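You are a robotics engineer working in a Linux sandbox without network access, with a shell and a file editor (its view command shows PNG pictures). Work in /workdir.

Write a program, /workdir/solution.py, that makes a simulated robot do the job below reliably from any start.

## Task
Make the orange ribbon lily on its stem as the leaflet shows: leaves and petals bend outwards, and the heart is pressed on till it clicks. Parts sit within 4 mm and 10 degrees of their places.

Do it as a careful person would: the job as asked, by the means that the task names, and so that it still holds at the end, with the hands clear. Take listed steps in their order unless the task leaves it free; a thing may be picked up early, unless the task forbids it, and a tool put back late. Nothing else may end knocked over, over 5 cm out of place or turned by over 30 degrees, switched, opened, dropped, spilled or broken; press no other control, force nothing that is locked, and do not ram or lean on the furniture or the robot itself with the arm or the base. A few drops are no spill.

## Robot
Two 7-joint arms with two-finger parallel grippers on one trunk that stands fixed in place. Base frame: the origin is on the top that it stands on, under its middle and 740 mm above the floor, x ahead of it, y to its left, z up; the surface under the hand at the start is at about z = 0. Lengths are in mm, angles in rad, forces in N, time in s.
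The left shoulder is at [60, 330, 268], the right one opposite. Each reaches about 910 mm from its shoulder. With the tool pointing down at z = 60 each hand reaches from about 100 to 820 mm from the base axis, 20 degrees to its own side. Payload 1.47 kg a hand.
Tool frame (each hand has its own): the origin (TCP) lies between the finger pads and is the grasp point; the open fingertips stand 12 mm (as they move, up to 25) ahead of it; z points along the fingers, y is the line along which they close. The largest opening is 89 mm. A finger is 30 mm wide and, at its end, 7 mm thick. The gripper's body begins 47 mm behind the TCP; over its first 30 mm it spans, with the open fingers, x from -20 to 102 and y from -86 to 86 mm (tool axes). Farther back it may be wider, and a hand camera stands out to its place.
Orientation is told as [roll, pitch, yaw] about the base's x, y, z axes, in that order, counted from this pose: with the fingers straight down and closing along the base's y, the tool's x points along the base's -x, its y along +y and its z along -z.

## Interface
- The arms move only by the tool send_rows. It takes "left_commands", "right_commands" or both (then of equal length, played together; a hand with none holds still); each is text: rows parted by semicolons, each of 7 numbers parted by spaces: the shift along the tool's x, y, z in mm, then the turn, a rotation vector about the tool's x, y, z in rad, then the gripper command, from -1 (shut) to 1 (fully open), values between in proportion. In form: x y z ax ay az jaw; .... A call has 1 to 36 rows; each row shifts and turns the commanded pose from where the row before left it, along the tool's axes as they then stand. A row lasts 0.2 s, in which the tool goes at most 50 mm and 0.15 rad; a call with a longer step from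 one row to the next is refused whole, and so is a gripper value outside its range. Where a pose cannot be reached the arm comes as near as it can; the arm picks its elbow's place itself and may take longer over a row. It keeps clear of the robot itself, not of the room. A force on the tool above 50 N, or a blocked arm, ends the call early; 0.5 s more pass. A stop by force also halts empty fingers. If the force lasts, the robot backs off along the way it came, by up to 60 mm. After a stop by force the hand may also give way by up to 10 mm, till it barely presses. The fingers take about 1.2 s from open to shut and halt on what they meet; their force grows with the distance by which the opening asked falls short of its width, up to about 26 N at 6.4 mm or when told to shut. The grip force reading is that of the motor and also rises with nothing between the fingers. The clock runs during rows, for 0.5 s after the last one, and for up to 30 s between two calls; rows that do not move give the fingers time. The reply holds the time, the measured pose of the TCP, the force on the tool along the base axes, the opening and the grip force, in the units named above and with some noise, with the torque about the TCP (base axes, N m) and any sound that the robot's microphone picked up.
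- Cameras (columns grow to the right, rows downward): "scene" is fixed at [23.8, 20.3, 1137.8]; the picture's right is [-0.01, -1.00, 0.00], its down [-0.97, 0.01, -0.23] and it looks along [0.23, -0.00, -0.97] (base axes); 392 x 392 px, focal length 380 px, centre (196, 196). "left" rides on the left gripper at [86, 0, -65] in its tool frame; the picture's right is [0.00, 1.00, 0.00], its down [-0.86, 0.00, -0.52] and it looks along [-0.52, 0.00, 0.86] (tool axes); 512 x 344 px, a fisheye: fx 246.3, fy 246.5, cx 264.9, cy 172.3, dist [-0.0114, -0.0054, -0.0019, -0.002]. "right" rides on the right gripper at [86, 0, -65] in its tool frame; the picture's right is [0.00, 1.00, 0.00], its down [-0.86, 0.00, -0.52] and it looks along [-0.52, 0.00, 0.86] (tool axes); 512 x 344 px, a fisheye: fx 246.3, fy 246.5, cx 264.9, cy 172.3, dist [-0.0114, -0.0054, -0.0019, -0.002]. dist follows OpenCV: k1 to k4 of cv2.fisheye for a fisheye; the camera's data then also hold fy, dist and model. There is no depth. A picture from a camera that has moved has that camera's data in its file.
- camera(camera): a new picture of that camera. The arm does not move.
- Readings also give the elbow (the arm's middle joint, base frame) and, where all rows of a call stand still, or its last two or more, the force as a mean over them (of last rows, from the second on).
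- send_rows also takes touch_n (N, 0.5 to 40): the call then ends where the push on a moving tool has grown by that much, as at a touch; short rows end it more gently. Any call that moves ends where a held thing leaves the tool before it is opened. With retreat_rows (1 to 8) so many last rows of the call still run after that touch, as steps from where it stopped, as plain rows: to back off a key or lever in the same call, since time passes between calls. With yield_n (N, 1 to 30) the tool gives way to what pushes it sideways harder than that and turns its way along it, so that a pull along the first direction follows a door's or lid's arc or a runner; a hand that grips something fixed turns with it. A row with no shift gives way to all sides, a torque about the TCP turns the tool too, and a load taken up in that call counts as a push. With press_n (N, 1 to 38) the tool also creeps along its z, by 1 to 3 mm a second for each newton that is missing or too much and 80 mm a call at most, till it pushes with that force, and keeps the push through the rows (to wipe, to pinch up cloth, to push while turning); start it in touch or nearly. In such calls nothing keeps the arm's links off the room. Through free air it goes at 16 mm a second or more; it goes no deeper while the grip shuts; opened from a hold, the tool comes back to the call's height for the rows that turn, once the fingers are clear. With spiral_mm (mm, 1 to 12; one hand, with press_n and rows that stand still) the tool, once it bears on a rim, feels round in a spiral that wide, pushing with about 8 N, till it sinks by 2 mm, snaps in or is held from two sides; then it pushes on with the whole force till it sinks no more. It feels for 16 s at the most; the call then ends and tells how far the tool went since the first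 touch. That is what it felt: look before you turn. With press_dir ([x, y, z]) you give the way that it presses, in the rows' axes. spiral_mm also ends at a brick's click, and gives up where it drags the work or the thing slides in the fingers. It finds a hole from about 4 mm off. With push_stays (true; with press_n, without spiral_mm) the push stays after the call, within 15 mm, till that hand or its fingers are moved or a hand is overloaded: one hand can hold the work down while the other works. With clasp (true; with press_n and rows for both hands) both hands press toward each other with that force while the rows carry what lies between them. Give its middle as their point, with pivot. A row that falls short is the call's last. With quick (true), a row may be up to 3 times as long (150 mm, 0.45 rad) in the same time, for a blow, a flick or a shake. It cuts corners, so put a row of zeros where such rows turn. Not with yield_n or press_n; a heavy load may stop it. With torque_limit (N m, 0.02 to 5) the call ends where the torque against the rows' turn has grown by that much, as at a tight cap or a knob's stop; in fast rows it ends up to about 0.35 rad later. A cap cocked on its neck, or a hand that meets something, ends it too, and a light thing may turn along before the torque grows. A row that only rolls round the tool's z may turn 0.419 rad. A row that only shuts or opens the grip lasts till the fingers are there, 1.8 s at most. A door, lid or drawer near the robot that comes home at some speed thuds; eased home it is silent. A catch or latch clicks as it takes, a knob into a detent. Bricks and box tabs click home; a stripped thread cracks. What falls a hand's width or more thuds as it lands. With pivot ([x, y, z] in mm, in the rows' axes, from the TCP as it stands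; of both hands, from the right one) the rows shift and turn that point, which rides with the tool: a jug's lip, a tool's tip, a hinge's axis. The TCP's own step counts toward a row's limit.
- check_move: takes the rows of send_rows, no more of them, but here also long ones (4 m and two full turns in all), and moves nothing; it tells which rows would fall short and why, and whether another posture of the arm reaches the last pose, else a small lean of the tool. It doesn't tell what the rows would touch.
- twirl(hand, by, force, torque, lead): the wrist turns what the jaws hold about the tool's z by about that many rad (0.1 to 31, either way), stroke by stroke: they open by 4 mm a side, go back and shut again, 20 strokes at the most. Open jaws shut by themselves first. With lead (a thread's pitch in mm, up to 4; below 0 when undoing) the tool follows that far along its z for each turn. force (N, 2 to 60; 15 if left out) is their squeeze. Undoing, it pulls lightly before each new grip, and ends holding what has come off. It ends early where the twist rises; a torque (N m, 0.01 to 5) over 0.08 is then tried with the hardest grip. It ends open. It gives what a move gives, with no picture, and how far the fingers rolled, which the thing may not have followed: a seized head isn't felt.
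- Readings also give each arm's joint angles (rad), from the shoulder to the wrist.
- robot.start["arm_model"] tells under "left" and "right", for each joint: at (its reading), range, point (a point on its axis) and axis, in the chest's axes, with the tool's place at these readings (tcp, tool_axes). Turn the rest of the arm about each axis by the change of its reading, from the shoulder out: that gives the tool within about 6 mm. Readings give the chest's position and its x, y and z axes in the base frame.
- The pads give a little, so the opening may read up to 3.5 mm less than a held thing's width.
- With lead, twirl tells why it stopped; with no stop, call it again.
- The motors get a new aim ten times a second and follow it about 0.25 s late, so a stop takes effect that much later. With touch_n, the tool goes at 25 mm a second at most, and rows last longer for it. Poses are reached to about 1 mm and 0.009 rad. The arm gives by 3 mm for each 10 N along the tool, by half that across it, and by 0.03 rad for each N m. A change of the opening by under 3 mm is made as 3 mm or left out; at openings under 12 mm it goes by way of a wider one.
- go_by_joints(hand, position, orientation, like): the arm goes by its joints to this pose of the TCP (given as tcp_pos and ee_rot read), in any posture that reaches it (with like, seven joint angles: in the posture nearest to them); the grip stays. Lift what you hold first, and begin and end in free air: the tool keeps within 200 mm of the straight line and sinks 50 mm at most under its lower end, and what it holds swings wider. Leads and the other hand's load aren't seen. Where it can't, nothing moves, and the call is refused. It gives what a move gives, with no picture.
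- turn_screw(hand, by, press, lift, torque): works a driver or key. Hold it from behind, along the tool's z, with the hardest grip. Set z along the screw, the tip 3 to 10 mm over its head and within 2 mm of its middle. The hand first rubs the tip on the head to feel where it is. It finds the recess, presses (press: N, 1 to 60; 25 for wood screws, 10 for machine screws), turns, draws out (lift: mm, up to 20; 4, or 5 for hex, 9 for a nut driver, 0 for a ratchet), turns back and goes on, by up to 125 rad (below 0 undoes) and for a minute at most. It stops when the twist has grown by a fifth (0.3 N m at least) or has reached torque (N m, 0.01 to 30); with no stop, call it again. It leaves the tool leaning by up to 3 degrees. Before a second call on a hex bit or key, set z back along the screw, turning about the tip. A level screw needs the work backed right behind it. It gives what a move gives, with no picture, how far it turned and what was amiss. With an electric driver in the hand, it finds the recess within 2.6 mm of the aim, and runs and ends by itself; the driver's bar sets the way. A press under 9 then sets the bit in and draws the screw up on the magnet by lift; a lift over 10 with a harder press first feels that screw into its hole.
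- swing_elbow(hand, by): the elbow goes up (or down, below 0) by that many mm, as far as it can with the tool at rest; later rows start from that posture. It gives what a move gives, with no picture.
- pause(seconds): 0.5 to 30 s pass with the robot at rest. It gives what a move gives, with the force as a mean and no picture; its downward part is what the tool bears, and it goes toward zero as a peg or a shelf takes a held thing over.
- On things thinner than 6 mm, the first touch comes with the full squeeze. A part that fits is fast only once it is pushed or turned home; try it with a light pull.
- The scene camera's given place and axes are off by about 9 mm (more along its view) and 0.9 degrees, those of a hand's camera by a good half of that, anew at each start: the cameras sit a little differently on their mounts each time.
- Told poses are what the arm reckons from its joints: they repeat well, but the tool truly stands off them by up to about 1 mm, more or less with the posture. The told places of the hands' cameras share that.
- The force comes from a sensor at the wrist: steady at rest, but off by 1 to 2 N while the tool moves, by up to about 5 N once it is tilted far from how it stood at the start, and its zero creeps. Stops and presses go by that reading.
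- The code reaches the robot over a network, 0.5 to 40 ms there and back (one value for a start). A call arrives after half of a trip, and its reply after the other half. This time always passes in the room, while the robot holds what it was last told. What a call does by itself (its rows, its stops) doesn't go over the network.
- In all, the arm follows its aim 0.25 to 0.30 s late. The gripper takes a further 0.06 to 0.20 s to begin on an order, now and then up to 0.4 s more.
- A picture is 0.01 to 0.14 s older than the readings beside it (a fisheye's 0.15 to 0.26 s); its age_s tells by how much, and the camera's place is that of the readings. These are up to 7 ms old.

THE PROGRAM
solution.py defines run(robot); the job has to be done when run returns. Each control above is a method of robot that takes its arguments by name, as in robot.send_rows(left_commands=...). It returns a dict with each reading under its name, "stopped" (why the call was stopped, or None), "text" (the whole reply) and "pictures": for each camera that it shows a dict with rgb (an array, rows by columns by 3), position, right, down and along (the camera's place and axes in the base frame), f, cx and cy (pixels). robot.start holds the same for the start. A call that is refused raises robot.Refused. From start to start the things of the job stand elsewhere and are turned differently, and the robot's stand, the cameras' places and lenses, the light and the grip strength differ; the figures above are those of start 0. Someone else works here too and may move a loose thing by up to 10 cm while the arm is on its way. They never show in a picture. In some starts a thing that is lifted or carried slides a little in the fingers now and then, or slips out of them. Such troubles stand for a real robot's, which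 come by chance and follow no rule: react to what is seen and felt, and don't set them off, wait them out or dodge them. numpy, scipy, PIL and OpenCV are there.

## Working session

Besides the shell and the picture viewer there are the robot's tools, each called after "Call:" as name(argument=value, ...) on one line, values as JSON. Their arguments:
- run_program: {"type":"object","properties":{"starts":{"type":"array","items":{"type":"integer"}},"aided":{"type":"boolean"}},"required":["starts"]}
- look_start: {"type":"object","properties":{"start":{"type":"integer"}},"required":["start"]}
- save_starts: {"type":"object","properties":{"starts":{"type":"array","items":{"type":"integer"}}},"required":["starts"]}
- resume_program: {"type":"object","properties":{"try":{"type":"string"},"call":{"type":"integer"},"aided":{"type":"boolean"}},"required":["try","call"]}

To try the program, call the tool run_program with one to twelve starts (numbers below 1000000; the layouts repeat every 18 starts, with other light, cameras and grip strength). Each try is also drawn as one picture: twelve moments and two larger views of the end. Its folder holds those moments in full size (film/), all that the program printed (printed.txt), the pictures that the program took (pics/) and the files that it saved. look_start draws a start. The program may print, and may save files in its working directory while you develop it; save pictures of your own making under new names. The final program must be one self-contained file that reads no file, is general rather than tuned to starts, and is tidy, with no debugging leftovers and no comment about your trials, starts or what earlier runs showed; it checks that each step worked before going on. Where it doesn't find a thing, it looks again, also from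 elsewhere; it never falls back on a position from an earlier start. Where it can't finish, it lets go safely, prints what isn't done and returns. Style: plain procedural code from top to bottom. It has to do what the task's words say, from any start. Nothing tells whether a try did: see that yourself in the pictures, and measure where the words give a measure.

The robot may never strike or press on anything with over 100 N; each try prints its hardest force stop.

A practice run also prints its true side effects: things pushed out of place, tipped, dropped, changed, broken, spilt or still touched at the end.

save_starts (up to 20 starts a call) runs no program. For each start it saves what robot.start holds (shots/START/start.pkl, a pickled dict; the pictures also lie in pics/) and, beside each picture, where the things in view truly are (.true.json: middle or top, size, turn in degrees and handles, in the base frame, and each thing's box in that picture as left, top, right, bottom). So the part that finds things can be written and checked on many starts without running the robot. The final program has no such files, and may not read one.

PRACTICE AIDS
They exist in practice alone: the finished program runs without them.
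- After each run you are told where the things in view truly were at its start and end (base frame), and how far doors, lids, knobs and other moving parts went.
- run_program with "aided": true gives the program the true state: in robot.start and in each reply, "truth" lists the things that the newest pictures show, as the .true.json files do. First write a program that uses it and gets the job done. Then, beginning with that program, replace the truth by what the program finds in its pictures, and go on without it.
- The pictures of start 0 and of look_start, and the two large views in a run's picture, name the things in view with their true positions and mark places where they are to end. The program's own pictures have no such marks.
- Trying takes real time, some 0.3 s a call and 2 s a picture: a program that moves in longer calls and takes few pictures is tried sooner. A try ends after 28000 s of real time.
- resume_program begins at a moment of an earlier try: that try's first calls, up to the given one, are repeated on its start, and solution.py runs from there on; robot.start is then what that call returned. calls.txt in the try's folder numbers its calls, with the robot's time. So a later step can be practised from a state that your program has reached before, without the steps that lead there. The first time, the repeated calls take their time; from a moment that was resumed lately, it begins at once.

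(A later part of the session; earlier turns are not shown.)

```bash
cd /workdir; cat src/i_find.py src/l_survey.py
```

```text
# ---------------------------------------------------------------- finding things

THINGS = []
FREE = (20, 20, 20, 10, 10, 10)
FLAT = (0.03, 0.03, 10, 10, 10, 2)


def agreement(views, masks, points, within=520):
    """For each point, the share of the views that show it in which it lies on their mask."""
    hits, shown = np.zeros(points.shape[:-1]), np.zeros(points.shape[:-1])
    for view, mask in zip(views, masks):
        index = pixel_index(view, points)
        clear = view["open"][index] & (np.linalg.norm(points - view["camera"][:3, 3], axis=-1) < within)
        hits += clear * mask[index]
        shown += clear
    return hits / np.maximum(shown, 2)


def level_grid(height, step):
    return np.dstack(np.broadcast_arrays(np.arange(-40, 900, step)[:, None], np.arange(-900, 900, step), float(height)))


def best_views(views, point, count):
    """The nearest views that show the point freely."""
    around = point + 12 * np.vstack([np.eye(3), -np.eye(3)])
    showing = [view for view in views if view["open"][pixel_index(view, around)].all()]
    return sorted(showing, key=lambda view: np.linalg.norm(view["camera"][:3, 3] - point))[:count]


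def channels(view):
    return cv2.GaussianBlur(view["rgb"], (0, 0), 1).transpose(2, 0, 1)


def best_fit(candidates, views, reaches, give, standing=()):
    """Fit each candidate, and return the one whose edges are found best."""
    for thing in candidates:
        seen = fit([thing], views, reaches, [give], standing)
        thing["support"], thing["merit"] = support(seen), 1.5 * seen[..., 0].sum() - 0.5 * seen[..., 1].sum()
    return max(candidates, key=lambda thing: thing["merit"])


def find_pot(views):
    grid = level_grid(41, 4)
    soil = agreement(views, [(g > r - 4) & (b < 0.8 * g) & (g < 150) for r, g, b in map(channels, views)], grid)
    disc = cv2.getStructuringElement(cv2.MORPH_ELLIPSE, (27, 27)).astype(float)
    filled = cv2.filter2D(soil, -1, disc / disc.sum())
    centre = grid.reshape(-1, 3)[filled.argmax()]
    views = best_views(views, centre + 20 * Z, 6)
    if filled.max() < 0.5 or len(views) < 2:
        return None
    pot = best_fit([thing_at("pot", pose(centre * (1, 1, 0)))], views, (8, 5, 3), (0.03, 0.03, 0.03, 10, 10, 2))
    sockets = np.array([(x, y, 0) for x in (-2.5, 0, 2.5) for y in (-5, 0, 5)])
    sockets = np.vstack([sockets + p for p in ((21, 0, 52), (-21, 0, 52), (0, 8, 84), (0, -8, 84))])
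    turned = np.array([apply(pot["T"] @ spin(Z, yaw), sockets) for yaw in range(180)])
    yaw = agreement(views, [view["paint"][..., GREEN] for view in views], turned).mean(1).argmax()
    pot = best_fit([thing_at("pot", pot["T"] @ spin(Z, yaw + more)) for more in (-8, 0, 8)], views, (3, 2, 2, 1.5), FLAT)
    return pot if pot["support"] > 0.4 else None


def find_racks(views):
    step = 3
    grid = level_grid(RACK_HEIGHT, step)
    masks = [(np.abs(r - b) < 0.17 * g) & (g > 70) & (g < 190) for r, g, b in map(channels, views)]
    wood = agreement(views, [wooden(view) for view in views], grid)
    grey = agreement(views, masks, grid) - 2 * wood
    offsets = np.dstack(np.meshgrid(*[np.arange(-195, 196, step)] * 2, 0, indexing="ij")).reshape(131, 131, 3)
    scores, yaws = [], np.arange(-45, 45, 3)
    for yaw in yaws:
        beyond = (np.abs(apply(spin(Z, -yaw), offsets)[..., :2]) - RACK_HALF).max(2)
        top, border = beyond < 0, (beyond > 8) & (beyond < 25)
        scores.append(cv2.filter2D(grey, -1, top / top.sum()) + cv2.filter2D(wood, -1, border / border.sum()))
    scores, racks = np.array(scores), []
    while len(racks) < 2 and scores.max() > 1.1:
        k, row, column = np.unravel_index(scores.argmax(), scores.shape)
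        centre = grid[row, column] * (1, 1, 0)
        scores[:, np.linalg.norm(grid - centre, axis=2) < 220] = 0
        near = best_views(views, centre, 7)
        T = best_fit([thing_at("wide rack", pose(centre) @ spin(Z, yaws[k]))], near, (8, 5, 3, 2), FLAT)["T"]
        candidates = [thing_at(kind, T @ spin(Z, yaw)) for kind in RACK_SLOTS for yaw in (0, 180)]
        racks.append(best_fit(candidates, near, (2, 1.5), FLAT))
    return racks


def wooden(view):
    r, g, b = channels(view)
    return (r > 120) & (b < 0.8 * r) & (b > 0.45 * r) & (g > 0.76 * r) & (g < 0.94 * r)


def find_furniture(views, spots):
    """Mark as solids the wall behind the top and the leaflet, which is the plane with the most spots on it."""
    grid = level_grid(0, 10)
    wood = agreement(views, [wooden(view) for view in views], grid, 700) > 0.5
    SOLIDS["wall"] = pose(), (grid[wood.sum(1) > 15][-1, 0, 0] + 5, -2000, -100), (2000, 2000, 2000), 0
    spots = spots[(box_distance(spots, (300, -500, 25), (900, 500, 330)) < 0) & (solid_distance(spots, ["wall"]) > 0)]
    trios = spots[np.random.default_rng(0).integers(len(spots), size=(200, 3))]
    normals = unit(np.cross(trios[:, 1] - trios[:, 0], trios[:, 2] - trios[:, 0]))
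    on = (np.abs(np.sum((spots - trios[:, :1]) * normals[:, None], 2)) < 3) & normals.any(1)[:, None]
    printed = spots[on[on.sum(1).argmax()]]
    normal = np.linalg.svd(printed - printed.mean(0), full_matrices=False)[2][2]
    board = frame(printed.mean(0), normal * np.sign(normal[2]), Z)
    printed = apply(inverse(board), printed)
    across = np.arange(-400, 401, 2)
    foot = apply(board, across[:, None] * Y + X * (12 - board[2, 3]) / board[2, 0])
    runs = ndimage.label(agreement(views, [~wooden(view) for view in views], foot, 700) > 0.8)[0]
    width = np.r_[across[(runs == runs[len(runs) // 2]) & (runs > 0)], np.percentile(printed[:, 1], (1, 99))]
    SOLIDS["leaflet"] = board, (-300, width.min() - 3, -250), (np.percentile(printed[:, 0], 99) + 35, width.max() + 3, 3), 0


def find_clutter(spots):
    """Mark as solids the heaps of spots above the top that belong to nothing known."""
    spots = spots[(spots[:, 2] > 18) & (spots[:, 2] < 300) & (spots[:, 0] > -40)]
    spots = spots[solid_distance(spots, [*FIXED, "wall", "leaflet"]) > 30]
    spots = spots[cKDTree([middle_of(thing)[:2] for thing in THINGS]).query(spots[:, :2])[0] > 100]
    spots = spots[cKDTree(spots).query_ball_point(spots, 40, return_length=True) > 3]
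    while len(spots):
        heap = np.linalg.norm((spots - spots[0])[:, :2], axis=1) < 120
        SOLIDS[f"clutter {len(spots)}"] = pose(), spots[heap].min(0) * (1, 1, 0) - 55, spots[heap].max(0) + (55, 55, 35), 0
        spots = spots[~heap]


def telling_pixels(view, things):
    """The pixels that neither the gripper nor one of these known things accounts for."""
    triangles = [apply(thing["T"], thing["shape"]["V"])[thing["shape"]["F"]] for thing in things]
    for k, thing in enumerate(things):
        if thing["kind"] in RACK_SLOTS:
            normal = thing["shape"]["normal"] @ thing["T"][:3, :3].T
            facing = np.sum(normal * (view["camera"][:3, 3] - triangles[k][:, 0]), 1) > 0
            triangles[k] = split(triangles[k][facing & (np.abs(normal[:, 2]) < 0.5)], 5)
    return view["open"] & ~silhouette(view, np.concatenate([np.zeros((0, 3, 3)), *triangles]), 1)


def split(triangles, rounds):
    """Cut long triangles in two again and again, so that they follow the fisheye's bent lines."""
    for _ in range(rounds):
        longest = np.linalg.norm(triangles - np.roll(triangles, -1, 1), axis=2).argmax(1)
        a, b, c = (triangles[np.arange(len(triangles)), (longest + k) % 3] for k in range(3))
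        triangles = np.concatenate([np.stack([a, (a + b) / 2, c], 1), np.stack([(a + b) / 2, b, c], 1)])
    return triangles


def painted_cells(views, masks, low, high, size=3):
    """The middles of the cells of space within a box that lie on the masks of at least two views."""
    cells = []
    for view, mask in zip(views, masks):
        ways = rays(view, np.argwhere(mask)[:, ::-1]).astype(np.float32)
        eye = view["camera"][:3, 3]
        depths = np.arange(max(60, box_distance(eye, low, high)), 520, size, dtype=np.float32)
        points = (eye + ways * depths[:, None, None]).reshape(-1, 3)
        inside = np.round(points[np.all((points > low) & (points < high), 1)] / size).astype(int) + 500
        cells.append(np.unique(np.ravel_multi_index(inside.T, (1000,) * 3)))
    cells, counts = np.unique(np.concatenate(cells), return_counts=True)
    return (np.column_stack(np.unravel_index(cells[counts > 1], (1000,) * 3)) - 500.0) * size


def coverage(shape, views, maps, centres, turns):
    """For many poses of a mesh, the area in pixels that has its paint in the pictures, less the area that hasn't."""
    spots = shape["patches"]
    points = centres[:, None] + (spots["points"] - spots["points"].mean(0)) @ turns.transpose(0, 2, 1)
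    normals = spots["normal"] @ turns.transpose(0, 2, 1)
    total = 0
    for view, image in zip(views, maps):
        sight = centres.mean(0) - view["camera"][:3, 3]
        area = (np.abs(normals @ unit(sight)) + 0.2 * np.linalg.norm(spots["normal"], axis=1)) * (view["focal"][0] / np.linalg.norm(sight)) ** 2
        total = total + np.sum(area * image[(*pixel_index(view, points), spots["paint"])], 1)
    return total


def guesses(kind, views, centre, maps, count):
    """Distinct poses of a part near a point that cover its paint in the pictures well, with their coverage."""
    shape, generator = SHAPES[kind], np.random.default_rng(0)
    turns = Rotation.random(1500 if kind in BLADES else 300, random_state=0).as_matrix()
    score = coverage(shape, views, maps[0], np.tile(centre, (len(turns), 1)), turns)
    chosen = []
    for k in np.argsort(-score)[:200]:
        if len(chosen) < 14 and all(differ(kind, turns[k], turns[j]) > 30 for j in chosen):
            chosen.append(k)
    turns, centres, rows = turns[chosen], np.tile(centre, (len(chosen), 1)), np.arange(len(chosen))
    for level, spread in ((0, 5), (0, 4), (0, 3), (1, 2), (1, 1.5), (1, 1), (1, 0.7)):
        nudges = generator.normal(0, spread, (len(chosen), 30, 6)) * (np.arange(30) > 0)[:, None]
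        centres = centres[:, None] + nudges[..., :3]
        turns = turn(0.035 * nudges[..., 3:].reshape(-1, 3)).reshape(-1, 30, 3, 3) @ turns[:, None]
        score = coverage(shape, views, maps[level], centres.reshape(-1, 3), turns.reshape(-1, 3, 3)).reshape(-1, 30)
        best = score.argmax(1)
        centres, turns, score = centres[rows, best], turns[rows, best], score[rows, best]
    chosen = []
    for k in np.argsort(-score):
        if len(chosen) < count and all(differ(kind, turns[k], turns[j]) > 25 for j in chosen):
            chosen.append(k)
    pivot = shape["patches"]["points"].mean(0)
    return [(score[k], thing_at(kind, pose(centres[k], turns[k]) @ pose(-pivot))) for k in chosen]


def differ(kind, A, B):
    """The angle in degrees between two turns of a part; for round parts only their axes count."""
    cosine = (np.trace(A.T @ B) - 1) / 2 if kind in BLADES else A[:, 2] @ B[:, 2]
    return np.degrees(np.arccos(np.clip(cosine, -1, 1)))


def mark_solids():
    """Enter the racks and the room of the flower among the solids."""
    for thing in THINGS:
        if thing["kind"] in RACK_SLOTS:
            half = np.array([*RACK_HALF, RACK_HEIGHT])
            SOLIDS[thing["kind"]] = shifted(thing["T"], -thing["T"][2, 3] * Z), -half, half, 0
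        if thing["kind"] == "pot":
            SOLIDS["flower"] = thing["T"], (0, 0, 0), (0, 0, 200), 70


def neighbours(point, *but, things=THINGS):
    return [thing for thing in things if np.linalg.norm(middle_of(thing) - point) < 260
            and not any(thing is skipped for skipped in but)]


def best_ring(ring, views, standing):
    """A ring looks much the same both ways up and at any turn, so try them all."""
    kind, flip = ring["kind"], pose(RING_HEIGHT * Z) @ spin(X, 180)
    level = pose(middle_of(ring) - RING_HEIGHT / 2 * Z)
    rings = [thing_at(kind, T @ way) for T in (ring["T"], level) for way in (pose(), flip)]
    best_fit(rings, views, (4, 3, 2), FREE, standing)
    rings = [thing_at(kind, ring["T"] @ spin(Z, 90 / RINGS[kind][1] * k)) for ring in rings for k in range(4)]
    return best_fit(rings, views[:4], (2.5, 2, 1.5), FREE, standing)


def identify(views, centre, kinds, standing):
    """The part of one of these kinds that the pictures show near a point, or None."""
    views = best_views(views, centre, 8)
    if len(views) < 2 or not kinds:
        return None
    maps = [[], []]
    for view in views:
        image = (2 * view["paint"][..., :3] - 1) * telling_pixels(view, standing)[..., None]
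        scale = view["focal"][0] / np.linalg.norm(centre - view["camera"][:3, 3])
        for level, blur in zip(maps, (2.5, 0.8)):
            level.append(cv2.GaussianBlur(image + 0.4 * (blur > 1), (0, 0), blur * scale))
    ranked = sorted((guess for kind in kinds for guess in guesses(kind, views, centre, maps, 4)), key=lambda g: -g[0])
    candidates = [thing for score, thing in ranked[:6] if score > min(0.6 * ranked[0][0], ranked[0][0] - 150)]
    best = best_fit(candidates, views, (5, 3, 2, 2), FREE, standing)
    if best["kind"] in RINGS:
        best = best_ring(best, views, standing)
    return best_fit([best], views, (2, 1.5), FREE, standing)


def find_parts(views, wanted, known, low, high):
    """Those parts on the list that the views show within a box, besides the known things."""
    found, wanted = [], list(wanted)
    telling = [telling_pixels(view, known) for view in views]
    for paint in (RED, GREEN):
        if not any(SHAPES[kind]["colour"] == paint for kind in wanted):
            continue
        painted = [cv2.dilate(view["paint"][..., paint], np.ones((2, 2))) > 0.45 for view in views]
        sure = [(view["paint"][..., paint] > 0.55) & tells for view, tells in zip(views, telling)]
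        points = painted_cells(views, sure, low, high)
        points = points[agreement(views, painted, points) > 0.6]
        points = points[solid_distance(points, [name for name in SOLIDS if name not in ("table", "unknown", "flower", *RACK_SLOTS)]) > np.clip(points[:, 2] / 2, 3, 20)]
        for _ in range(len(wanted) + 12):
            kinds = [kind for kind in dict.fromkeys(wanted) if SHAPES[kind]["colour"] == paint]
            fresh = agreement(views, [mask & tells for mask, tells in zip(painted, telling)], points)
            score = fresh - 1.5 * (1 - agreement(views, painted, points))
            points, score = points[score > 0.1], score[score > 0.1]
            if not kinds or len(points) < 6:
                break
            links = cKDTree(points).sparse_distance_matrix(cKDTree(points), 6.5, output_type="coo_matrix")
            peak = np.bincount(links.row, score[links.col] ** 3).argmax()
            groups = connected_components(links, directed=False)[1]
            heap = (groups == groups[peak]) & (np.linalg.norm(points - points[peak], axis=1) < 50)
            centre = np.average(points[heap], 0, score[heap] ** 4)
            part = identify(views, centre, kinds, neighbours(centre, things=known + found))
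            if DEBUG: note('   heap', paint, heap.sum(), score[peak].round(2), centre, part and (part['kind'], round(part['support'], 2), round(part['merit']), middle_of(part)))
            if part and part["support"] > 0.6:
                found.append(part)
                wanted.remove(part["kind"])
                telling = [tells & telling_pixels(view, [part]) for view, tells in zip(views, telling)]
                heap &= np.linalg.norm(points - points[peak], axis=1) < 5
            points = points[~heap]
    return found


def in_slot(part):
    """Does the part stand in a rack?"""
    return part["T"][2, 2] > 0.97 and part["T"][2, 3] < 8 and solid_distance(part["T"][:3, 3], racks_known()) < -1


def racks_known():
    return [name for name in SOLIDS if name in RACK_SLOTS]


def grounded(part):
    """A part's pose set down on what it rests on, and by how much it was seen too high."""
    T = part["T"]
    if part["kind"] == "heart":
        T = frame(T[:3, 3], T[:3, 2], Z if T[2, 2] < 0.9 else X)
    points = apply(T, part["shape"]["V"])
    over_rack = solid_distance(points * (1, 1, 0), racks_known()) < -2
    above = T[2, 3] - 4 if in_slot(part) else np.min(points[:, 2] - RACK_HEIGHT * over_rack) - 0.3 * (part["kind"] in BLADES)
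    above = above if abs(above) < 3 else 0.0
    return shifted(T, -above * Z), above


# ---------------------------------------------------------------- looking the table over

# Where each hand looks from: x, y towards its own side, its turn, and how steeply the camera looks down.
LOOKOUTS = ((420, 70, 0, 55), (400, 60, 170, 70), (250, 120, -10, 85), (330, 250, -90, 60), (430, 220, 45, 60),
            (400, 330, 0, 75), (400, 360, 175, 75), (330, 430, 90, 70), (370, 600, 0, 80), (330, 600, -90, 65),
            (290, 620, 170, 75), (180, 640, 90, 80))


def survey(height):
    """Pictures of the whole top from both hands."""
    views = []
    for hand in HANDS:
        park(other(hand))
        for x, y, yaw, steepness in LOOKOUTS:
            R = turn(Z * np.radians(yaw * side(hand))) @ turn(Y * np.radians(steepness - 59)) @ DOWN
            if go(hand, pose((x, y * side(hand), height), R)):
                views.append(look(hand))
    return views


def get_bearings():
    """Calibrate the cameras and find the pot, the racks, the furniture and the parts."""
    views = survey(290)
    spots = calibrate(views)
    for hand in HANDS:
        find_fingers(hand, [view for view in views if view["hand"] == hand])
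    THINGS.extend([find_pot(views), *find_racks(views)])
    level = np.mean([thing["T"][2, 3] for thing in THINGS]) * Z
    for hand in HANDS:
        STATE[hand]["shift"] = STATE[hand]["shift"] - level
    for thing in THINGS:
        thing["T"] = shifted(thing["T"], -level)
    for view in views:
        settle(view)
    find_furniture(views, spots - level)
    mark_solids()
    for part in find_parts(views, PARTS, THINGS, (0, -850, 0), (800, 850, 70)):
        THINGS.append(dict(part, T=grounded(part)[0]))
    find_clutter(spots - level)
    del SOLIDS["unknown"]
```

```bash
cd /workdir; cat src/j_plan.py
```

```text
# ---------------------------------------------------------------- grasps, and the room that they need

GRASPS = {}


@functools.lru_cache
def gripper_points(opening):
    """Points all over a gripper: close together on the fingers, wider apart farther back."""
    points = []
    for k, (low, high) in enumerate(gripper_boxes(opening)):
        counts = np.ceil((high - low) / (7 if k < 4 else 22)).astype(int) + 1
        grid = np.stack(np.meshgrid(*map(np.linspace, low, high, counts)), -1).reshape(-1, 3)
        points.append(grid[np.sum((grid == low) | (grid == high), 1) > (k < 12) - (k < 2)])
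    return np.vstack(points)


def gripper_distance(points, opening):
    """How far the nearest of each row of points, given in the tool frame, is from the gripper."""
    x, y, z = np.moveaxis(points.astype(np.float32), -1, 0)
    nearest = np.full(x.shape[:-1], np.inf)
    for low, high in gripper_boxes(opening).astype(np.float32):
        beyond = [np.maximum(np.maximum(a - v, v - b), 0) for v, a, b in zip((x, y, z), low, high)]
        nearest = np.minimum(nearest, (beyond[0] ** 2 + beyond[1] ** 2 + beyond[2] ** 2).min(-1, initial=1e6))
    return np.sqrt(nearest)


def points_of(things, centre):
    """Points on these things round a centre, thinned out with the distance from it."""
    points = np.vstack([np.zeros((0, 3))] + [apply(thing["T"], thing["shape"]["points"])
                                             for thing in things if "points" in thing["shape"]])
    distance = np.linalg.norm(points - centre, axis=1)
    points, size = points[distance < 300], np.select([distance < 45, distance < 80], [2, 4], 9)[distance < 300]
    return points[np.unique(np.column_stack([np.round(points / size[:, None]), size]), axis=0, return_index=True)[1]]


def clearance(tools, openings, things, least=0.5):
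    """For many tool poses, the room between the gripper and the solids or things; it is exact only above least."""
    room = np.zeros(len(tools))
    if not len(tools):
        return room
    centre = tools[:, :3, 3].mean(0)
    span = np.linalg.norm(tools[:, :3, 3] - centre, axis=1).max()
    obstacles = points_of(things, centre)
    solids = [name for name in SOLIDS if name != "flower" and solid_distance(centre, [name]) < span + 320]
    for opening in np.unique(openings):
        chosen = np.flatnonzero(np.broadcast_to(openings, room.shape) == opening)
        for rows in np.array_split(chosen, len(chosen) // 150 + 1):
            points = gripper_points(opening) @ tools[rows, :3, :3].transpose(0, 2, 1) + tools[rows, None, :3, 3]
            room[rows] = points[..., 2].min(1)
            points, rows = points[room[rows] > least], rows[room[rows] > least]
            room[rows] = solid_distance(points, solids).min(1)
            rows = rows[room[rows] > least]
            local = (obstacles - tools[rows, None, :3, 3]) @ tools[rows, :3, :3]
            room[rows] = np.minimum(room[rows], gripper_distance(local, opening))
    return room


def rated(kind, tips):
    """Make grasps of these poses of the fingertips in a part's frame: centred on what lies between the pads, and
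    the cheaper the more of the part the pads touch."""
    x, y, z = np.moveaxis((SHAPES[kind]["points"] - tips[:, None, :3, 3]) @ tips[:, :3, :3], -1, 0)
    margin = np.minimum(15 - np.abs(x), np.minimum(-z, z + 38))
    low, high = np.where(margin > 0, y, 40).min(1), np.where(margin > 0, y, -40).max(1)
    touch = np.min([np.sum(ramp(margin, 0, 4) * np.exp(-np.abs(y - edge[:, None])), 1) for edge in (low, high)], 0)
    width = np.maximum(high - low, 0)
    opening = np.maximum(2 * np.round(width / 2) + 7, 13)
    centre = np.column_stack([0 * width, (low + high) / 2, -fingertip(width)])
    local = np.stack([x, y, z], -1) - centre[:, None]
    free = touch > 0.25
    for size in np.unique(opening[free]):
        rows = free & (opening == size)
        free[rows] = gripper_distance(local[rows], size) > 2
    tools = lifted(tips, times(tips[:, :3, :3], centre))
    return [dict(tool=tools[k], width=width[k], opening=opening[k], cost=3 / touch[k] ** 0.8) for k in np.flatnonzero(free)]


def build_grasps():
    """The grasps with which parts can be put in: blades by their edges, rings by the rim, the heart by its bud."""
    for kind in PARTS:
        if kind in BLADES:
            points, turns = [blade_point(kind, along, 1.0) * (1, 0, 1) for along in (0.43, 0.56, 0.68)], (0, 180)
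        else:
            points, turns = ([8.2 * Z], range(0, 360, 30)) if kind in RINGS else ([35 * Z], (0, 180))
        spots = ((0, 0, 8), (0, 0, 3), (7, 0, 6), (-7, 0, 6), (11, 0, 3), (-11, 0, 3))
        if kind not in GRASPS:
            GRASPS[kind] = rated(kind, np.array([
                pose(point) @ spin(Z, angle) @ spin(Y, lean) @ pose(spot)
                for point, angle, lean, spot in itertools.product(points, turns, range(0, 360, 12), spots)]))


def makeshift_grasps(part):
    """Grasps from above across a lying blade or heart: on its foot, to pass it on, or anywhere else, to move it."""
    kind, T = part["kind"], part["T"]
    if kind in RINGS or T[2, 2] > 0.97:
        return []
    spine = [(pose(height * Z), Z) for height in (-5, -1, 3, 6)]
    for along in (0.3, 0.6, 0.9) * (kind in BLADES):
        here, onward = blade_point(kind, np.array([along, along + 0.05]), 0.0)
        spine.append((pose(here), onward - here))
    tips = []
    for place, way in spine:
        way = unit(T[:3, :3] @ way)
        for yaw, lean, tilt in itertools.product((0, 20, 160, 180, 200, 340), (-25, 0, 25), (-20, -10, 0, 10, 20)):
            tool = frame((T @ place)[:3, 3], -Z, way) @ spin(Z, yaw) @ spin(Y, lean) @ spin(X, tilt)
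            reach = 12 * (place[2, 3] < 10) * (way @ tool[:3, 2])
            tips += [tool @ pose((reach + depth) * Z) for depth in (1, 2, 3, 4.5, 7)]
    return rated(kind, inverse(T) @ np.array(tips))


def column(grasps, name):
    return np.array([grasp[name] for grasp in grasps])


def lifted(poses, by):
    poses = poses.copy()
    poses[..., :3, 3] += by
    return poses


def way_out(tools, distance=45):
    return lifted(tools, -distance * tools[..., :3, 2])


def cramp(room):
    """The cost of having little room."""
    return np.where(room > 0.7, 4 / (np.maximum(room, 0) + 0.5), np.inf)


def lean_cost(tools):
    return 1.5 * (1 + tools[..., 2, 2]) + 4 * np.maximum(0, tools[..., 2, 0])


def arm_cost(hand, *tools):
    """The cost of the best postures for these tool poses."""
    total = 0
    for T in tools:
        key = hand, np.round(T[:3] * (4, 4, 4, 1 / 15)).tobytes()
        if key not in STATE["arm costs"]:
            STATE["arm costs"][key] = min(good_postures(hand, T, alone=True)[1], default=np.inf)
        total += STATE["arm costs"][key]
        if total == np.inf:
            break
    return total


# ---------------------------------------------------------------- the places on the flower

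def the(kind):
    return next(thing for thing in THINGS if thing["kind"] == kind)


def seats_for(kind):
    """The vacant places of a kind of part, as the leaflet shows them: on what each lies and where, how deep the part
    goes in, and from where it is best looked at before."""
    if kind == "long leaf":
        base, place, angles, depth, hover = "pot", (21, 0, 53.7 - TAB), (0, 180), TAB, (10, 0, 30)
    elif kind == "short leaf":
        base, place, angles, depth, hover = "pot", (7.2, 0, 85.45 - TAB), (90, 270), TAB, (14, 0, 28)
    elif kind == "large ring":
        base, place, angles, depth, hover = "pot", 134.8 * Z, range(0, 360, 60), 36.6, (0, 0, 46)
    elif kind == "small ring":
        base, place, angles, depth, hover = "pot", 147.8 * Z, range(45, 360, 90), 23.6, (0, 0, 33)
    elif kind == "heart":
        base, place, angles, depth, hover = "pot", 166 * Z, range(0, 360, 15), 5.4, (0, 0, 25)
    else:
        base = "large ring" if kind == "wide petal" else "small ring"
        _, count, distance, _ = RINGS[base]
        place, angles, depth, hover = (distance, 0, RING_HEIGHT - TAB), range(0, 360, 360 // count), TAB, (4, 0, 25)
    feet = np.array([thing["T"][:3, 3] for thing in THINGS if thing["home"]])
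    seats = []
    for angle in angles:
        local = spin(Z, angle) @ pose(place)
        T = the(base)["T"] @ local
        if np.linalg.norm(feet - T[:3, 3], axis=1).min() > 5:
            seats.append(dict(base=the(base), local=local, T=T, depth=depth, hover=T[:3, :3] @ hover))
    return seats


# ---------------------------------------------------------------- choosing how to take a part and where to put it

def whims(part, count):
    """Random costs, so that a part is tried in another way after each failure."""
    return STATE["chance"].random(count) * 2 * min(part["failures"], 3)


def pickings(part, grasps, holder=None):
    """Those grasps for which there is room where the part is now, with the cost of that added, the cheapest first."""
    others = neighbours(middle_of(part), part) + ([gripper_of(holder)] if holder else [])
    tools, openings = part["T"] @ column(grasps, "tool"), column(grasps, "opening")
    cost = column(grasps, "cost") + whims(part, len(grasps))
    cost += np.where(tools[:, 2, 2] < (0.6 if holder else -0.2), lean_cost(tools), np.inf)
    for poses, share in ((tools, 1), (way_out(tools), 0.2), (lifted(tools, 30 * Z), 0.2))[:2 if holder else 3]:
        rows = np.flatnonzero(np.isfinite(cost))
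        cost[rows] += share * cramp(clearance(poses[rows], openings[rows], others))
    return [dict(grasps[k], cost=cost[k]) for k in np.argsort(cost) if cost[k] < np.inf]


def placings(part, grasps):
    """The ways to bring a part to a seat with these grasps and let go there, with that cost added, the cheapest first."""
    seats, options = seats_for(part["kind"]), []
    for seat in seats * bool(grasps):
        others = neighbours(seat["T"][:3, 3], part)
        tools, openings = seat["T"] @ column(grasps, "tool"), column(grasps, "opening") - 3
        cost = column(grasps, "cost") + whims(part, 1) + np.where(tools[:, 2, 2] < 0.1, lean_cost(tools), np.inf)
        cost[np.argsort(cost)[2400 // max(len(seats), 4):]] = np.inf
        for poses, share in ((tools, 2), (lifted(tools, seat["depth"] * Z), 1), (way_out(tools), 0.2),
                             (lifted(tools, seat["hover"]), 0.5), (lifted(tools, seat["hover"] + 50 * Z), 0.2)):
            rows = np.flatnonzero(np.isfinite(cost))
            cost[rows] += share * cramp(clearance(poses[rows], openings[rows], others) - 0.7)
        options += [dict(grasps[k], cost=cost[k], seat=seat) for k in np.flatnonzero(np.isfinite(cost))]
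    return sorted(options, key=lambda option: option["cost"])


def handiest(options, hands, part=None):
    """The cheapest option once the arm's postures count too: at the option's seat, and at the part if it is given."""
    best = None
    for option in options[:400]:
        if best and option["cost"] + 1 > best["cost"]:
            break
        places = [place["T"] for place in (part, option.get("seat")) if place]
        for hand in hands:
            cost = option["cost"] + arm_cost(hand, *(T @ option["tool"] for T in places))
            if cost < (best["cost"] if best else np.inf):
                best = dict(option, cost=cost, hand=hand)
    return best


def room_between(first, seconds):
    """The room between a gripper at one grasp of a part, and the other gripper at each of these grasps."""
    points = apply(first["tool"], gripper_points(first["opening"]))
    tools, openings = column(seconds, "tool"), column(seconds, "opening")
    local = (points - tools[:, None, :3, 3]) @ tools[:, :3, :3]
    room = np.zeros(len(seconds))
    for opening in np.unique(openings):
        room[openings == opening] = gripper_distance(local[openings == opening], opening)
    return room


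def plan_pick(part, hands):
    """How to take a loose part: so that it can go straight to its seat, be passed to the other hand, or at least be
    laid down where there is more room."""
    proper = pickings(part, GRASPS[part["kind"]])
    direct = handiest(placings(part, proper), hands, part)
    if direct and direct["cost"] < 12:
        return direct
    makeshift = makeshift_grasps(part)
    firsts = sorted(proper[:60] + (pickings(part, makeshift)[:200] if makeshift else []), key=lambda grasp: grasp["cost"])
    seconds = list({id(option["tool"]): option for option in placings(part, GRASPS[part["kind"]])[::-1]}.values())
    seconds = sorted(seconds, key=lambda option: option["cost"])[:120]
    options = []
    for first in firsts * bool(seconds):
        if not options or first["cost"] + seconds[0]["cost"] < min(column(options, "cost")) + 3:
            onward = column(seconds, "cost") + 2 * cramp(room_between(first, seconds) - 0.7)
            options.append(dict(first, cost=first["cost"] + 3 + min(onward.min(), 25)))
    indirect = handiest(sorted(options, key=lambda option: option["cost"]), hands, part)
    return min(filter(None, (direct, indirect)), key=lambda plan: plan["cost"], default=None)


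def grasp_now(hand):
    opening = max(2 * round(float(reading(hand, "opening")) / 2) + 7, 13)
    return dict(tool=inverse(STATE[hand]["load"][1]), opening=opening, cost=0.0)


def plan_meeting(hand):
    """A pose in free air in which the other hand can take the held part over, or else at least look at it."""
    part, grip = STATE[hand]["load"]
    grasps = GRASPS[part["kind"]]
    costs = 2 * cramp(room_between(grasp_now(hand), grasps) - 0.7)
    free = [dict(grasp, cost=grasp["cost"] + cost) for grasp, cost in zip(grasps, costs) if cost < np.inf]
    second = handiest(placings(part, free), [other(hand)])
    relative = {hand: pose(), other(hand): grip @ second["tool"]} if second else {hand: pose()}
    spots = np.array(list(itertools.product((200, 280, 360, 440), range(-240, 241, 60), (150, 220, 300, 380))))
    spots = spots[solid_distance(spots) > 125]
    turns = np.array([pose(R=R) for R in Rotation.random(1500, random_state=0).as_matrix()])
    cost = sum(lean_cost(turns @ T) + 2 * side(which) * (turns @ T)[:, 1, 2] * (1 + ((turns @ T)[:, 1, 2] * side(which) > 0))
               + 3 * np.maximum(0, (turns @ T)[:, 2, 2] + 0.3) + np.maximum(0, -(turns @ T)[:, 0, 2]) for which, T in relative.items())
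    cost = cost[:, None] + spots[:, 2] / 150 + np.abs(spots[:, 1]) / 150 + whims(part, len(spots))
    options = []
    for k, j in zip(*np.unravel_index(np.argsort(cost, None)[:400], cost.shape)):
        tools = {which: pose(spots[j]) @ turns[k] @ T for which, T in relative.items()}
        if len(options) > 2 and cost[k, j] + 2 > min(option[0] for option in options):
            break
        total = cost[k, j] + sum(arm_cost(which, T, way_out(T)) / 2 for which, T in tools.items())
        if total < np.inf and clearance(np.array([*tools.values()]), 89, neighbours(spots[j], part), 30).min() > 30:
            options.append((total, tools[hand]))
    return [T for _, T in sorted(options, key=lambda option: option[0])]
```

```bash
cd /workdir; cat src/m_hands.py; cat ed.py sv.py
```

```text
# ---------------------------------------------------------------- taking parts

def force(hand):
    return reading(hand, "mean force")


def sample_points(part):
    return apply(part["T"], part["shape"]["patches"]["points"][::4])


def refit(part, views, reach):
    """Measure a part anew, or find it within reach of where it was; tell whether the pictures show it."""
    centre = sample_points(part).mean(0)
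    standing = neighbours(centre, part)
    best = best_fit([thing_at(part["kind"], part["T"])], views, (8, 5, 3, 2, 1.5), FREE, standing)
    if part["kind"] in RINGS:
        best = best_fit([best_ring(best, views, standing)], views, (2, 1.5), FREE, standing)
    if best["support"] < 0.75:
        known = [thing for thing in THINGS if thing is not part]
        rivals = find_parts(views, [part["kind"]], known, np.maximum(centre - reach, (-50, -900, 0)), centre + reach)
        best = max([best, *rivals], key=lambda thing: thing["merit"])
    if DEBUG: note('   refit', part['kind'], round(best['support'], 2), np.array(gap(best['T'], part['T'])), middle_of(best)); shot('refit', views, [best], standing)
    if best["support"] > 0.6:
        part["T"] = best["T"]
    return best["support"] > 0.6


def look_round(hand, points, distance, elevations, count, handy=None):
    """Pictures of these points from several sides."""
    views = []
    set_opening(hand, FULL_OPENING)
    for _ in range(count):
        view = look_at(hand, points, distance, elevations, views, handy)
        views += [view] if view else []
    return views


def examine(hand, part, handy):
    """Look at a loose part closely, and level the hand's frame on what the part rests on."""
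    views = look_round(hand, sample_points(part), 175, (45, 60, 75), 3, handy)
    if len(views) < 2 or not refit(part, views, 130):
        return False
    part["T"], above = grounded(part)
    STATE[hand]["shift"] = STATE[hand]["shift"] - above * Z
    if DEBUG: note('   above', round(above, 2))
    return True


def still_there(hand, thing, limit):
    """Check with one more picture that a thing is within a limit of where it was."""
    check, view = dict(thing), look(hand)
    seen = fit([check], [view], (4, 3, 2), [(1, 1, 1, 2, 2, 1)], neighbours(middle_of(thing), thing))
    if DEBUG: note('   still there', thing['kind'], round(support(seen), 2), seen.sum((0, 1)), (check['T'] - thing['T'])[:3, 3])
    return seen[..., 1].sum() < 25 or support(seen) > 0.45 and gap(check["T"], thing["T"])[0] < limit


def grip(plan, part):
    """Shut the fingers on a part as planned; tell whether they hold something."""
    hand, tool = plan["hand"], part["T"] @ plan["tool"]
    if not go(hand, way_out(tool), (tool,)):
        return False
    set_opening(hand, plan["opening"])
    rest = force(hand)
    if not still_there(hand, part, 3) or not move(hand, way_out(tool, 4), step=10, touch_n=5):
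        move(hand, way_out(tool))
        return False
    for back in (2.5, 1.5, 0.5, 0):
        step = np.round((way_out(tool, back) - tool_now(hand))[:3, 3])
        move(hand, shifted(aim(hand), step))
        if np.linalg.norm(force(hand) - rest) > 1.5:
            if DEBUG: note('   touched', back, force(hand) - rest)
            move(hand, shifted(aim(hand), -np.round(aim(hand)[:3, 2])))
            break
    if DEBUG: note('   at grasp', (tool_now(hand) - tool)[:3, 3], force(hand) - rest, reading(hand, 'opening'), plan['opening'])
    STATE[hand]["opening"] = 0.0
    move(hand, still=7)
    if DEBUG: note('   gripped', force(hand) - rest, reading(hand, 'opening'), round(plan['width'], 1), reading(hand, 'gripper_force'))
    if reading(hand, "opening") < 0.5:
        set_opening(hand, plan["opening"])
        move(hand, way_out(tool))
        return False
    STATE[hand]["load"] = part, inverse(plan["tool"])
    return True


def let_go(hand):
    """Open the fingers a little and draw them back."""
    STATE[hand]["load"] = None
    set_opening(hand, max(reading(hand, "opening") + 4.5, 12.5))
    move(hand, way_out(aim(hand), 12), way_out(aim(hand)), step=12)


def pick_up(part):
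    """Look at a loose part and lift it; return the plan that was followed, or None."""
    plan = plan_pick(part, HANDS)
    hand = plan["hand"] if plan else HANDS[int(middle_of(part)[1] < 0)]
    park(other(hand))
    if not examine(hand, part, part["T"] @ plan["tool"] if plan else None):
        part["lost"] = True
        return None
    plan = plan_pick(part, [hand])
    if DEBUG: note('   plan', plan and (plan['hand'], 'seat' in plan, round(plan['cost'], 1), round(plan['width'], 1), (part['T'] @ plan['tool'])[:3, 2]))
    if not plan:
        slide_clear(hand, part)
        return None
    way_up = part["T"][:3, 2] if in_slot(part) else Z
    if not grip(plan, part):
        return None
    move(hand, shifted(aim(hand), 35 * way_up), step=10)
    return plan if STATE[hand]["load"] else None


def slide_clear(hand, part):
    """Slide a part that is too hemmed in for the fingers into the open, under the shut fingertips."""
    points, others = apply(part["T"], part["shape"]["points"]), neighbours(middle_of(part), part)
    centre = sample_points(part).mean(0)
    near = points[np.linalg.norm((points - centre)[:, :2], axis=1) < 9 + RINGS.get(part["kind"], [0])[0] / 2]
    ways = np.array([apply(spin(Z, angle), X) for angle in range(0, 360, 15)])
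    shifts = ways[:, None] * np.array([4, 10, 20, 40])[:, None]
    moved = points[::4] + shifts[:, :, None]
    obstacles = cKDTree(np.vstack([points_of(others, centre), [(0, 0, -1000)]]))
    room = np.minimum(obstacles.query(moved)[0], solid_distance(moved, set(SOLIDS) - {"table", "flower"})).min(2)
    top = np.r_[centre[:2], near[:, 2].max()]
    tools = np.array([pose(top, turn(Z * yaw) @ turn(Y * lean) @ turn(X * tilt) @ DOWN) @ pose(-fingertip(0) * Z)
                      for yaw in np.radians(range(0, 360, 30)) for lean in (-0.3, 0, 0.3) for tilt in (-0.3, 0, 0.3)])
    for way in ways[np.argsort(-np.minimum(room, 40).sum(1))[:5]]:
        cost = lean_cost(tools) * 8 + whims(part, len(tools))
        for shift in (-6 * Z, 20 * way - 6 * Z, 40 * way - 6 * Z, 40 * Z):
            cost += cramp(clearance(lifted(tools, shift), 0, others))
        options = [dict(tool=tools[k], cost=cost[k]) for k in np.argsort(cost) if cost[k] < np.inf]
        plan = handiest(options, [hand], dict(T=pose()))
        if plan and go(hand, shifted(plan["tool"], 40 * Z), (plan["tool"],)):
            set_opening(hand, 0)
            move(hand, shifted(plan["tool"], 2 * Z), step=15)
            down = (-Z @ plan["tool"][:3, :3]).tolist()
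            move(hand, still=4, press_n=3, press_dir=down)
            if DEBUG: note('   sliding', way, tool_now(hand)[:3, 3] - plan['tool'][:3, 3], force(hand))
            move(hand, shifted(tool_now(hand), 40 * way), step=4, press_n=3, press_dir=down)
            move(hand, shifted(tool_now(hand), 40 * Z), step=15)
            part["T"] = shifted(part["T"], 40 * way)
            return


def lay_down(hand):
    """Put the held part down on a free spot of the top."""
    part, grip = STATE[hand]["load"]
    spots = level_grid(0, 20).reshape(-1, 3)
    spots = spots[np.linalg.norm(spots - ARMS[hand]["point"][1] * (1, 1, 0) - 300 * X, axis=1) < 380]
    room = np.minimum(solid_distance(spots + Z, set(SOLIDS) - {"table"}),
                      cKDTree([middle_of(thing) for thing in THINGS if thing is not part]).query(spots)[0] - 35)
    options = []
    for k in np.argsort(np.linalg.norm(spots - (300, 0, 0), axis=1) / 20 - np.minimum(room, 90))[:40:4]:
        for yaw in range(0, 360, 45):
            tool = spin(Z, yaw) @ pose(R=DOWN)
            points = apply(tool @ grip, part["shape"]["points"])
            height = max(2 - points[:, 2].min(), fingertip(9) + 2)
            options.append(dict(tool=shifted(tool, spots[k] - points.mean(0) * (1, 1, 0) + height * Z), cost=k * 0))
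    for _ in range(4):
        plan = handiest(options, [hand], dict(T=pose()))
        options = [option for option in options if plan and option["tool"] is not plan["tool"]]
        if plan and go(hand, shifted(plan["tool"], 40 * Z), (plan["tool"],)):
            move(hand, plan["tool"], step=10, touch_n=4)
            break
    if DEBUG: note('   laid down', middle_of(part))
    STATE[hand]["load"] = None
    set_opening(hand, max(reading(hand, "opening") + 12, 25))
    move(hand, way_out(aim(hand), 60), step=15)


def hand_over(hand):
    """Let the other hand look at the held part and take it so that it can be put in; tell whether it did."""
    part, taker = STATE[hand]["load"][0], other(hand)
    if not any(go(hand, T) for T in plan_meeting(hand)[:3]) or not STATE[hand]["load"]:
        return False
    views = look_round(taker, sample_points(part), 175, (0, 20, 40, 60), 3)
    if len(views) < 2 or not refit(part, views, 70):
        return False
    STATE[hand]["load"] = part, inverse(tool_now(hand)) @ part["T"]
    plan = handiest(placings(part, pickings(part, GRASPS[part["kind"]], hand)), [taker], part)
    if DEBUG: note('   take over', reading(hand, 'opening'), plan and (round(plan['cost'], 1), round(plan['width'], 1), (part['T'] @ plan['tool'])[:3, 2]))
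    if not plan or not grip(plan, part):
        return False
    let_go(hand)
    return True


# ---------------------------------------------------------------- putting parts in

# Where to feel for a hole, one after the other: x and y in mm, and the turn in degrees.
FEELS = ((0, 0, 0), (0.7, 0, 0), (-0.7, 0, 0), (0, 0.7, 0), (0, -0.7, 0),
         (0.8, 0.8, 2), (-0.8, -0.8, 2), (0.8, -0.8, -2), (-0.8, 0.8, -2))


def move_flower(change):
    for thing in THINGS:
        if thing["home"]:
            thing["T"] = change @ thing["T"]
    mark_solids()


def measure(part, seat, views, reaches, give):
    """Measure a part and its seat in the same pictures; tell for each whether they show it."""
    base = seat["base"]
    found = [dict(part), dict(base, focus=seat["local"][:3, 3] + seat["depth"] * Z)]
    standing = neighbours(seat["T"][:3, 3], part, base)
    seen = fit(found, views, reaches, [give, (0.2, 0.2, 1, 2, 2, 2) if base["kind"] == "pot" else (1, 1, 2, 2, 2, 2)], standing)
    shown = support(seen[0]) > 0.6, support(seen[1]) > 0.45
    if DEBUG: note('   measure', round(support(seen[0]), 2), round(support(seen[1]), 2), seen[..., 1].ravel(), 'part', (found[0]['T'] - part['T'])[:3, 3], round(gap(found[0]['T'], part['T'])[1], 1), 'seat', (found[1]['T'] @ seat['local'] - seat['T'])[:3, 3], round(gap(found[1]['T'], base['T'])[1], 1)); shot('measure', views, found, standing, part['T'][:3, 3])
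    if shown[1]:
        change = found[1]["T"] @ inverse(base["T"])
        move_flower(change if base["kind"] == "pot" else pose((found[1]["T"] - base["T"])[:3, 3]))
        base["T"] = found[1]["T"]
        seat["T"] = base["T"] @ seat["local"]
    if all(shown):
        part["T"] = found[0]["T"]
    return shown


def watch(hand, seat):
    """Let both cameras measure how the held part stands to its seat; tell whether that worked."""
    part = STATE[hand]["load"][0]
    points = np.array([part["T"][:3, 3], apply(part["T"], 12 * Z), seat["T"][:3, 3] + seat["depth"] * Z])
    views = [dict(view, slack=1.0) for view in look_round(other(hand), points, 200, (20, 35, 50, 65), 2)] + [look(hand)]
    shown = measure(part, seat, views, (10, 7, 5, 3, 2, 1.5, 1.5), (15, 15, 15, 5, 5, 5))
    if shown[1] and not shown[0] and refit(part, views, 70):
        shown = measure(part, seat, views, (3, 2, 1.5), (15, 15, 15, 5, 5, 5))
    STATE[hand]["load"] = part, inverse(tool_now(hand)) @ part["T"]
    return all(shown) and len(views) > 2


def trim(hand, point, goal, upright):
    """Bring a point of the tool frame right over a goal. The arm steps by whole millimetres, so tilts do the rest."""
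    tilts = np.radians(list(itertools.product((0, -0.5, 0.5), repeat=3)))
    for _ in range(6):
        tool = tool_now(hand)
        error = goal - apply(tool, point)
        if np.linalg.norm(error[:2]) < 0.22:
            break
        rest = error - np.cross(tilts, tool[:3, :3] @ point)
        steps = np.round(rest)
        askew = np.degrees(np.linalg.norm(tilts + turn_vector(tool[:3, :3] @ upright.T), axis=1))
        k = np.argmin(np.linalg.norm((rest - steps)[:, :2], axis=1) + 0.04 * askew ** 2 + 0.02 * np.count_nonzero(tilts, 1))
        move(hand, pose(aim(hand)[:3, 3] + steps[k] * (1, 1, 0), turn(tilts[k]) @ aim(hand)[:3, :3]))


def insert(hand, seat):
    """Lower the held part into its seat by feel; tell whether it went all the way."""
    part, grip = STATE[hand]["load"]
    move(hand, shifted(seat["T"] @ inverse(grip), (seat["depth"] + 3) * Z), step=10)
    rest = force(hand)
    for x, y, yaw in FEELS:
        goal = seat["T"] @ pose((x, y, (part["T"] - seat["T"])[2, 3])) @ spin(Z, yaw)
        if yaw:
            move(hand, goal @ inverse(grip))
        trim(hand, grip[:3, 3], goal[:3, 3], (goal @ inverse(grip))[:3, :3])
        if DEBUG: trace = []
        for _ in range(60):
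            height, push = (part["T"] - seat["T"])[2, 3], force(hand) - rest
            if DEBUG: trace.append(np.r_[apply(inverse(seat['T']), part['T'][:3, 3]), push @ seat['T'][:3, :3]])
            if push[2] > 2.5 or height < -3 or not STATE[hand]["load"]:
                break
            aside = np.linalg.norm(push[:2]) > 1.5
            move(hand, shifted(aim(hand), np.round(unit(push * (1, 1, 0))) if aside else -Z))
        if DEBUG: note('   feel', x, y, yaw, len(trace), '|'.join(' '.join(f'{v:.1f}' for v in t) for k, t in enumerate(trace) if k == 0 or np.abs(t[3:]).max() > 0.7 or k == len(trace) - 1))
        if height < 2.2 or not STATE[hand]["load"]:
            break
        move(hand, shifted(aim(hand), 2 * Z))
    return height < 2.2 and bool(STATE[hand]["load"])


def sits(part, seat, hand):
    """Check with both cameras that a part that has been let go sits in its seat."""
    views = [dict(look(which), slack=1.0) for which in (other(hand), hand)]
    for attempt in range(2):
        part["T"] = seat["T"].copy()
        shown = measure(part, seat, views, (6, 4, 3, 2, 1.5), (4, 4, 4, 1, 1, 2))
        distance, angle = gap(part["T"], seat["T"])
        if DEBUG: note('   sits', shown, apply(inverse(seat['T']), part['T'][:3, 3]), np.degrees(turn_vector(seat['T'][:3, :3].T @ part['T'][:3, :3])))
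        if all(shown) and distance < 2.5 and angle < 9:
            return True
        if not attempt:
            park(hand)
            views = look_round(other(hand), sample_points(part), 200, (20, 35, 50, 65), 3)
    return False


def put_in(hand, seat):
    """Carry the held part over its seat, put it in and let go; tell whether it came to letting go."""
    part = STATE[hand]["load"][0]
    tool = seat["T"] @ inverse(STATE[hand]["load"][1])
    hover = shifted(tool, seat["hover"])
    if not go(hand, shifted(hover, 60 * Z), (hover, tool)) or not STATE[hand]["load"]:
        return False
    if not still_there(hand, the("pot"), 5):
        STATE["stale"] = True
        return False
    seated = move(hand, hover, step=20, touch_n=5) and STATE[hand]["load"] and watch(hand, seat)
    if seated and gap(seat["T"] @ inverse(STATE[hand]["load"][1]), tool) > (0, 0):
        seated = any(gap(option["seat"]["T"], seat["T"])[1] < 1 for option in placings(part, [grasp_now(hand)]))
        if DEBUG and not seated: note('   no room with this grip')
    if not (seated and insert(hand, seat)):
        move(hand, shifted(aim(hand), max(0, hover[2, 3] - aim(hand)[2, 3]) * Z), step=10)
        return False
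    let_go(hand)
    if part["kind"] == "heart":
        press_home(hand, part, seat)
    part["home"] = sits(part, seat, hand)
    return True


def press_home(hand, part, seat):
    """Press the heart on with the shut fingertips till it clicks."""
    seat["local"] = seat["local"] @ pose(-5.2 * Z)
    seat["T"] = seat["base"]["T"] @ seat["local"]
    tools = np.array([pose(apply(seat["T"], (40 + fingertip(0)) * Z)) @ spin(Z, yaw) @ pose(R=DOWN) for yaw in range(0, 360, 15)])
    cost = cramp(clearance(tools, 0, neighbours(seat["T"][:3, 3], part)))
    plan = handiest([dict(tool=tools[k], cost=cost[k]) for k in np.argsort(cost)], [hand], dict(T=pose()))
    if not plan or not go(hand, shifted(plan["tool"], 45 * Z), (plan["tool"],)):
        return
    set_opening(hand, 0)
    move(hand, shifted(plan["tool"], 12 * Z), step=10)
    rest = force(hand)
    for _ in range(30):
        move(hand, shifted(aim(hand), -Z))
        if DEBUG: note('   press', (tool_now(hand) - plan['tool'])[:3, 3], force(hand) - rest, [l for l in STATE['reply']['text'].split('\n') if 'ound' in l or 'lick' in l])
        if (force(hand) - rest)[2] > 35:
            break
    move(hand, shifted(plan["tool"], 45 * Z), step=10)


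def install(part):
    """One attempt to get a part from where it is into a seat."""
    plan = pick_up(part)
    if not plan:
        return
    hand, ready = plan["hand"], "seat" in plan
    for _ in range(5):
        if not STATE[hand]["load"] or STATE["stale"]:
            break
        placing = handiest(placings(part, [grasp_now(hand)]), [hand]) if ready else None
        if DEBUG: note('   holding', hand, reading(hand, 'opening'), placing and round(placing['cost'], 1))
        if placing:
            park(other(hand))
            if put_in(hand, placing["seat"]):
                return
            part["failures"] += 1
        elif hand_over(hand):
            hand, ready = other(hand), True
        else:
            part["failures"] += 1
    if STATE[hand]["load"]:
        park(other(hand))
        lay_down(hand)


# ---------------------------------------------------------------- the job

def missing(things):
    kinds = list(PARTS)
    for thing in things:
        if thing["kind"] in kinds:
            kinds.remove(thing["kind"])
    return kinds


def take_stock():
    """Look the whole top over again, and find the loose parts anew."""
    for hand in HANDS:
        set_opening(hand, FULL_OPENING)
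    views = survey(310)
    pot = find_pot(views)
    if pot:
        change = min((pot["T"] @ spin(Z, angle) @ inverse(the("pot")["T"]) for angle in (0, 180)), key=lambda T: gap(T, pose())[1])
        move_flower(change)
    THINGS[:] = [thing for thing in THINGS if thing["home"] or thing["kind"] in RACK_SLOTS]
    for part in find_parts(views, missing(THINGS), THINGS, (0, -850, 0), (800, 850, 230)):
        THINGS.append(dict(part, T=grounded(part)[0]))
    STATE["stale"] = False


def run(robot):
    begin(robot)
    build_shapes()
    build_grasps()
    get_bearings()
    work()


def work():
    for _ in range(45):
        to_do = missing([thing for thing in THINGS if thing["home"]])
        if not to_do:
            break
        loose = [thing for thing in THINGS if thing["kind"] == to_do[0] and not thing["home"]]
        if DEBUG: progress(to_do)
        if not loose or STATE["stale"] or any(thing.get("lost") for thing in THINGS):
            take_stock()
            continue
        part = min(loose, key=lambda thing: thing["failures"] + 0.5 * in_slot(thing))
        if DEBUG: note('PART', part['kind'], middle_of(part), 'slot' if in_slot(part) else '', part['failures'])
        install(part)
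        part["failures"] += 1
    for hand in HANDS:
        park(hand)
def sub(f,*pairs):
    s=open('/workdir/src/'+f).read()
    for a,b in zip(pairs[::2],pairs[1::2]):
        assert s.count(a)==1,(f,a,s.count(a))
        s=s.replace(a,b)
    open('/workdir/src/'+f,'w').write(s)
def between(f,a,b,new):
    s=open('/workdir/src/'+f).read(); i=s.index(a); j=s.index(b,i) if b else len(s)
    open('/workdir/src/'+f,'w').write(s[:i]+new+s[j:])
from dev import *
def load(f):
    views,things,standing,centre=pickle.load(open(f,'rb'))
    if not SHAPES: build_shapes()
    for v in views:
        v['rgb']=v['rgb'].astype(np.float32); v['paint']=paints(v['rgb'])
        rows,columns=np.indices(v['rgb'].shape[:2]); col=(v['paint'][...,RED]>.5)|(v['paint'][...,GREEN]>.9)
        v['open']=inside_picture(v,np.dstack([columns,rows]))&(col|~silhouette(v,v['cover'],2))
    for t in things+standing: t['shape']=SHAPES[t['kind']]
    return views,things,standing,centre
def draw2(view,things,size,scale,centre,standing=(),gamma=.7):
    c=project(view,np.array(centre,float))
    M=np.array([[1/scale,0,c[0]-size],[0,1/scale,c[1]-size]])
    im=cv2.warpAffine(255*(view['rgb']/255)**gamma,M,(int(2*size*scale),)*2,flags=cv2.INTER_CUBIC|cv2.WARP_INVERSE_MAP).clip(0,255).astype(np.uint8)[:,:,::-1].copy()
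    for t in things:
        cover=np.concatenate([view['cover'],triangles_of([(s['shape'],s['T']) for s in list(things)+list(standing) if s is not t])])
        pts,n,pa=outline(t['shape'],t['T'],view,cover,2.5)
        if not len(pts): continue
        px=project(view,apply(t['T'],pts)); o,tr=find_edges(view,px-EDGE_BIAS*n*(pa>0)[:,None],n,pa,1.5); ok=(np.abs(o)<.8)&(tr>.1)
        for u,k in zip((px-c+size)*scale,ok): cv2.circle(im,tuple(np.round(u*8).astype(int)),6,(255,255,0) if k else (255,0,255),-1,cv2.LINE_AA,3)
    return im
def find(spec):
    r,n=spec.split(':'); a,b=r.split('/')
    return sorted(glob.glob(f'/workdir/runs/{int(a):03d}_start{b}/shots/{int(n.rstrip("mr")):05d}_{n[-1] if n[-1] in "mr" else ""}*.pkl'))[0]
if __name__=='__main__':
    size=float(sys.argv[1]); px=int(sys.argv[2]); rows=[]
    for spec in sys.argv[3:]:
        views,things,standing,centre=load(find(spec)); centre=middle_of(things[0]) if centre is None else centre
        ims=[cv2.resize(draw2(v,things,size,px/2/size,centre,standing),(px,px)) for v in views[:3]]
        rows+=ims+[ims[0]*0]*(3-len(ims))
    sheet(rows,'v/a.png',3 if px>300 else 6)
```

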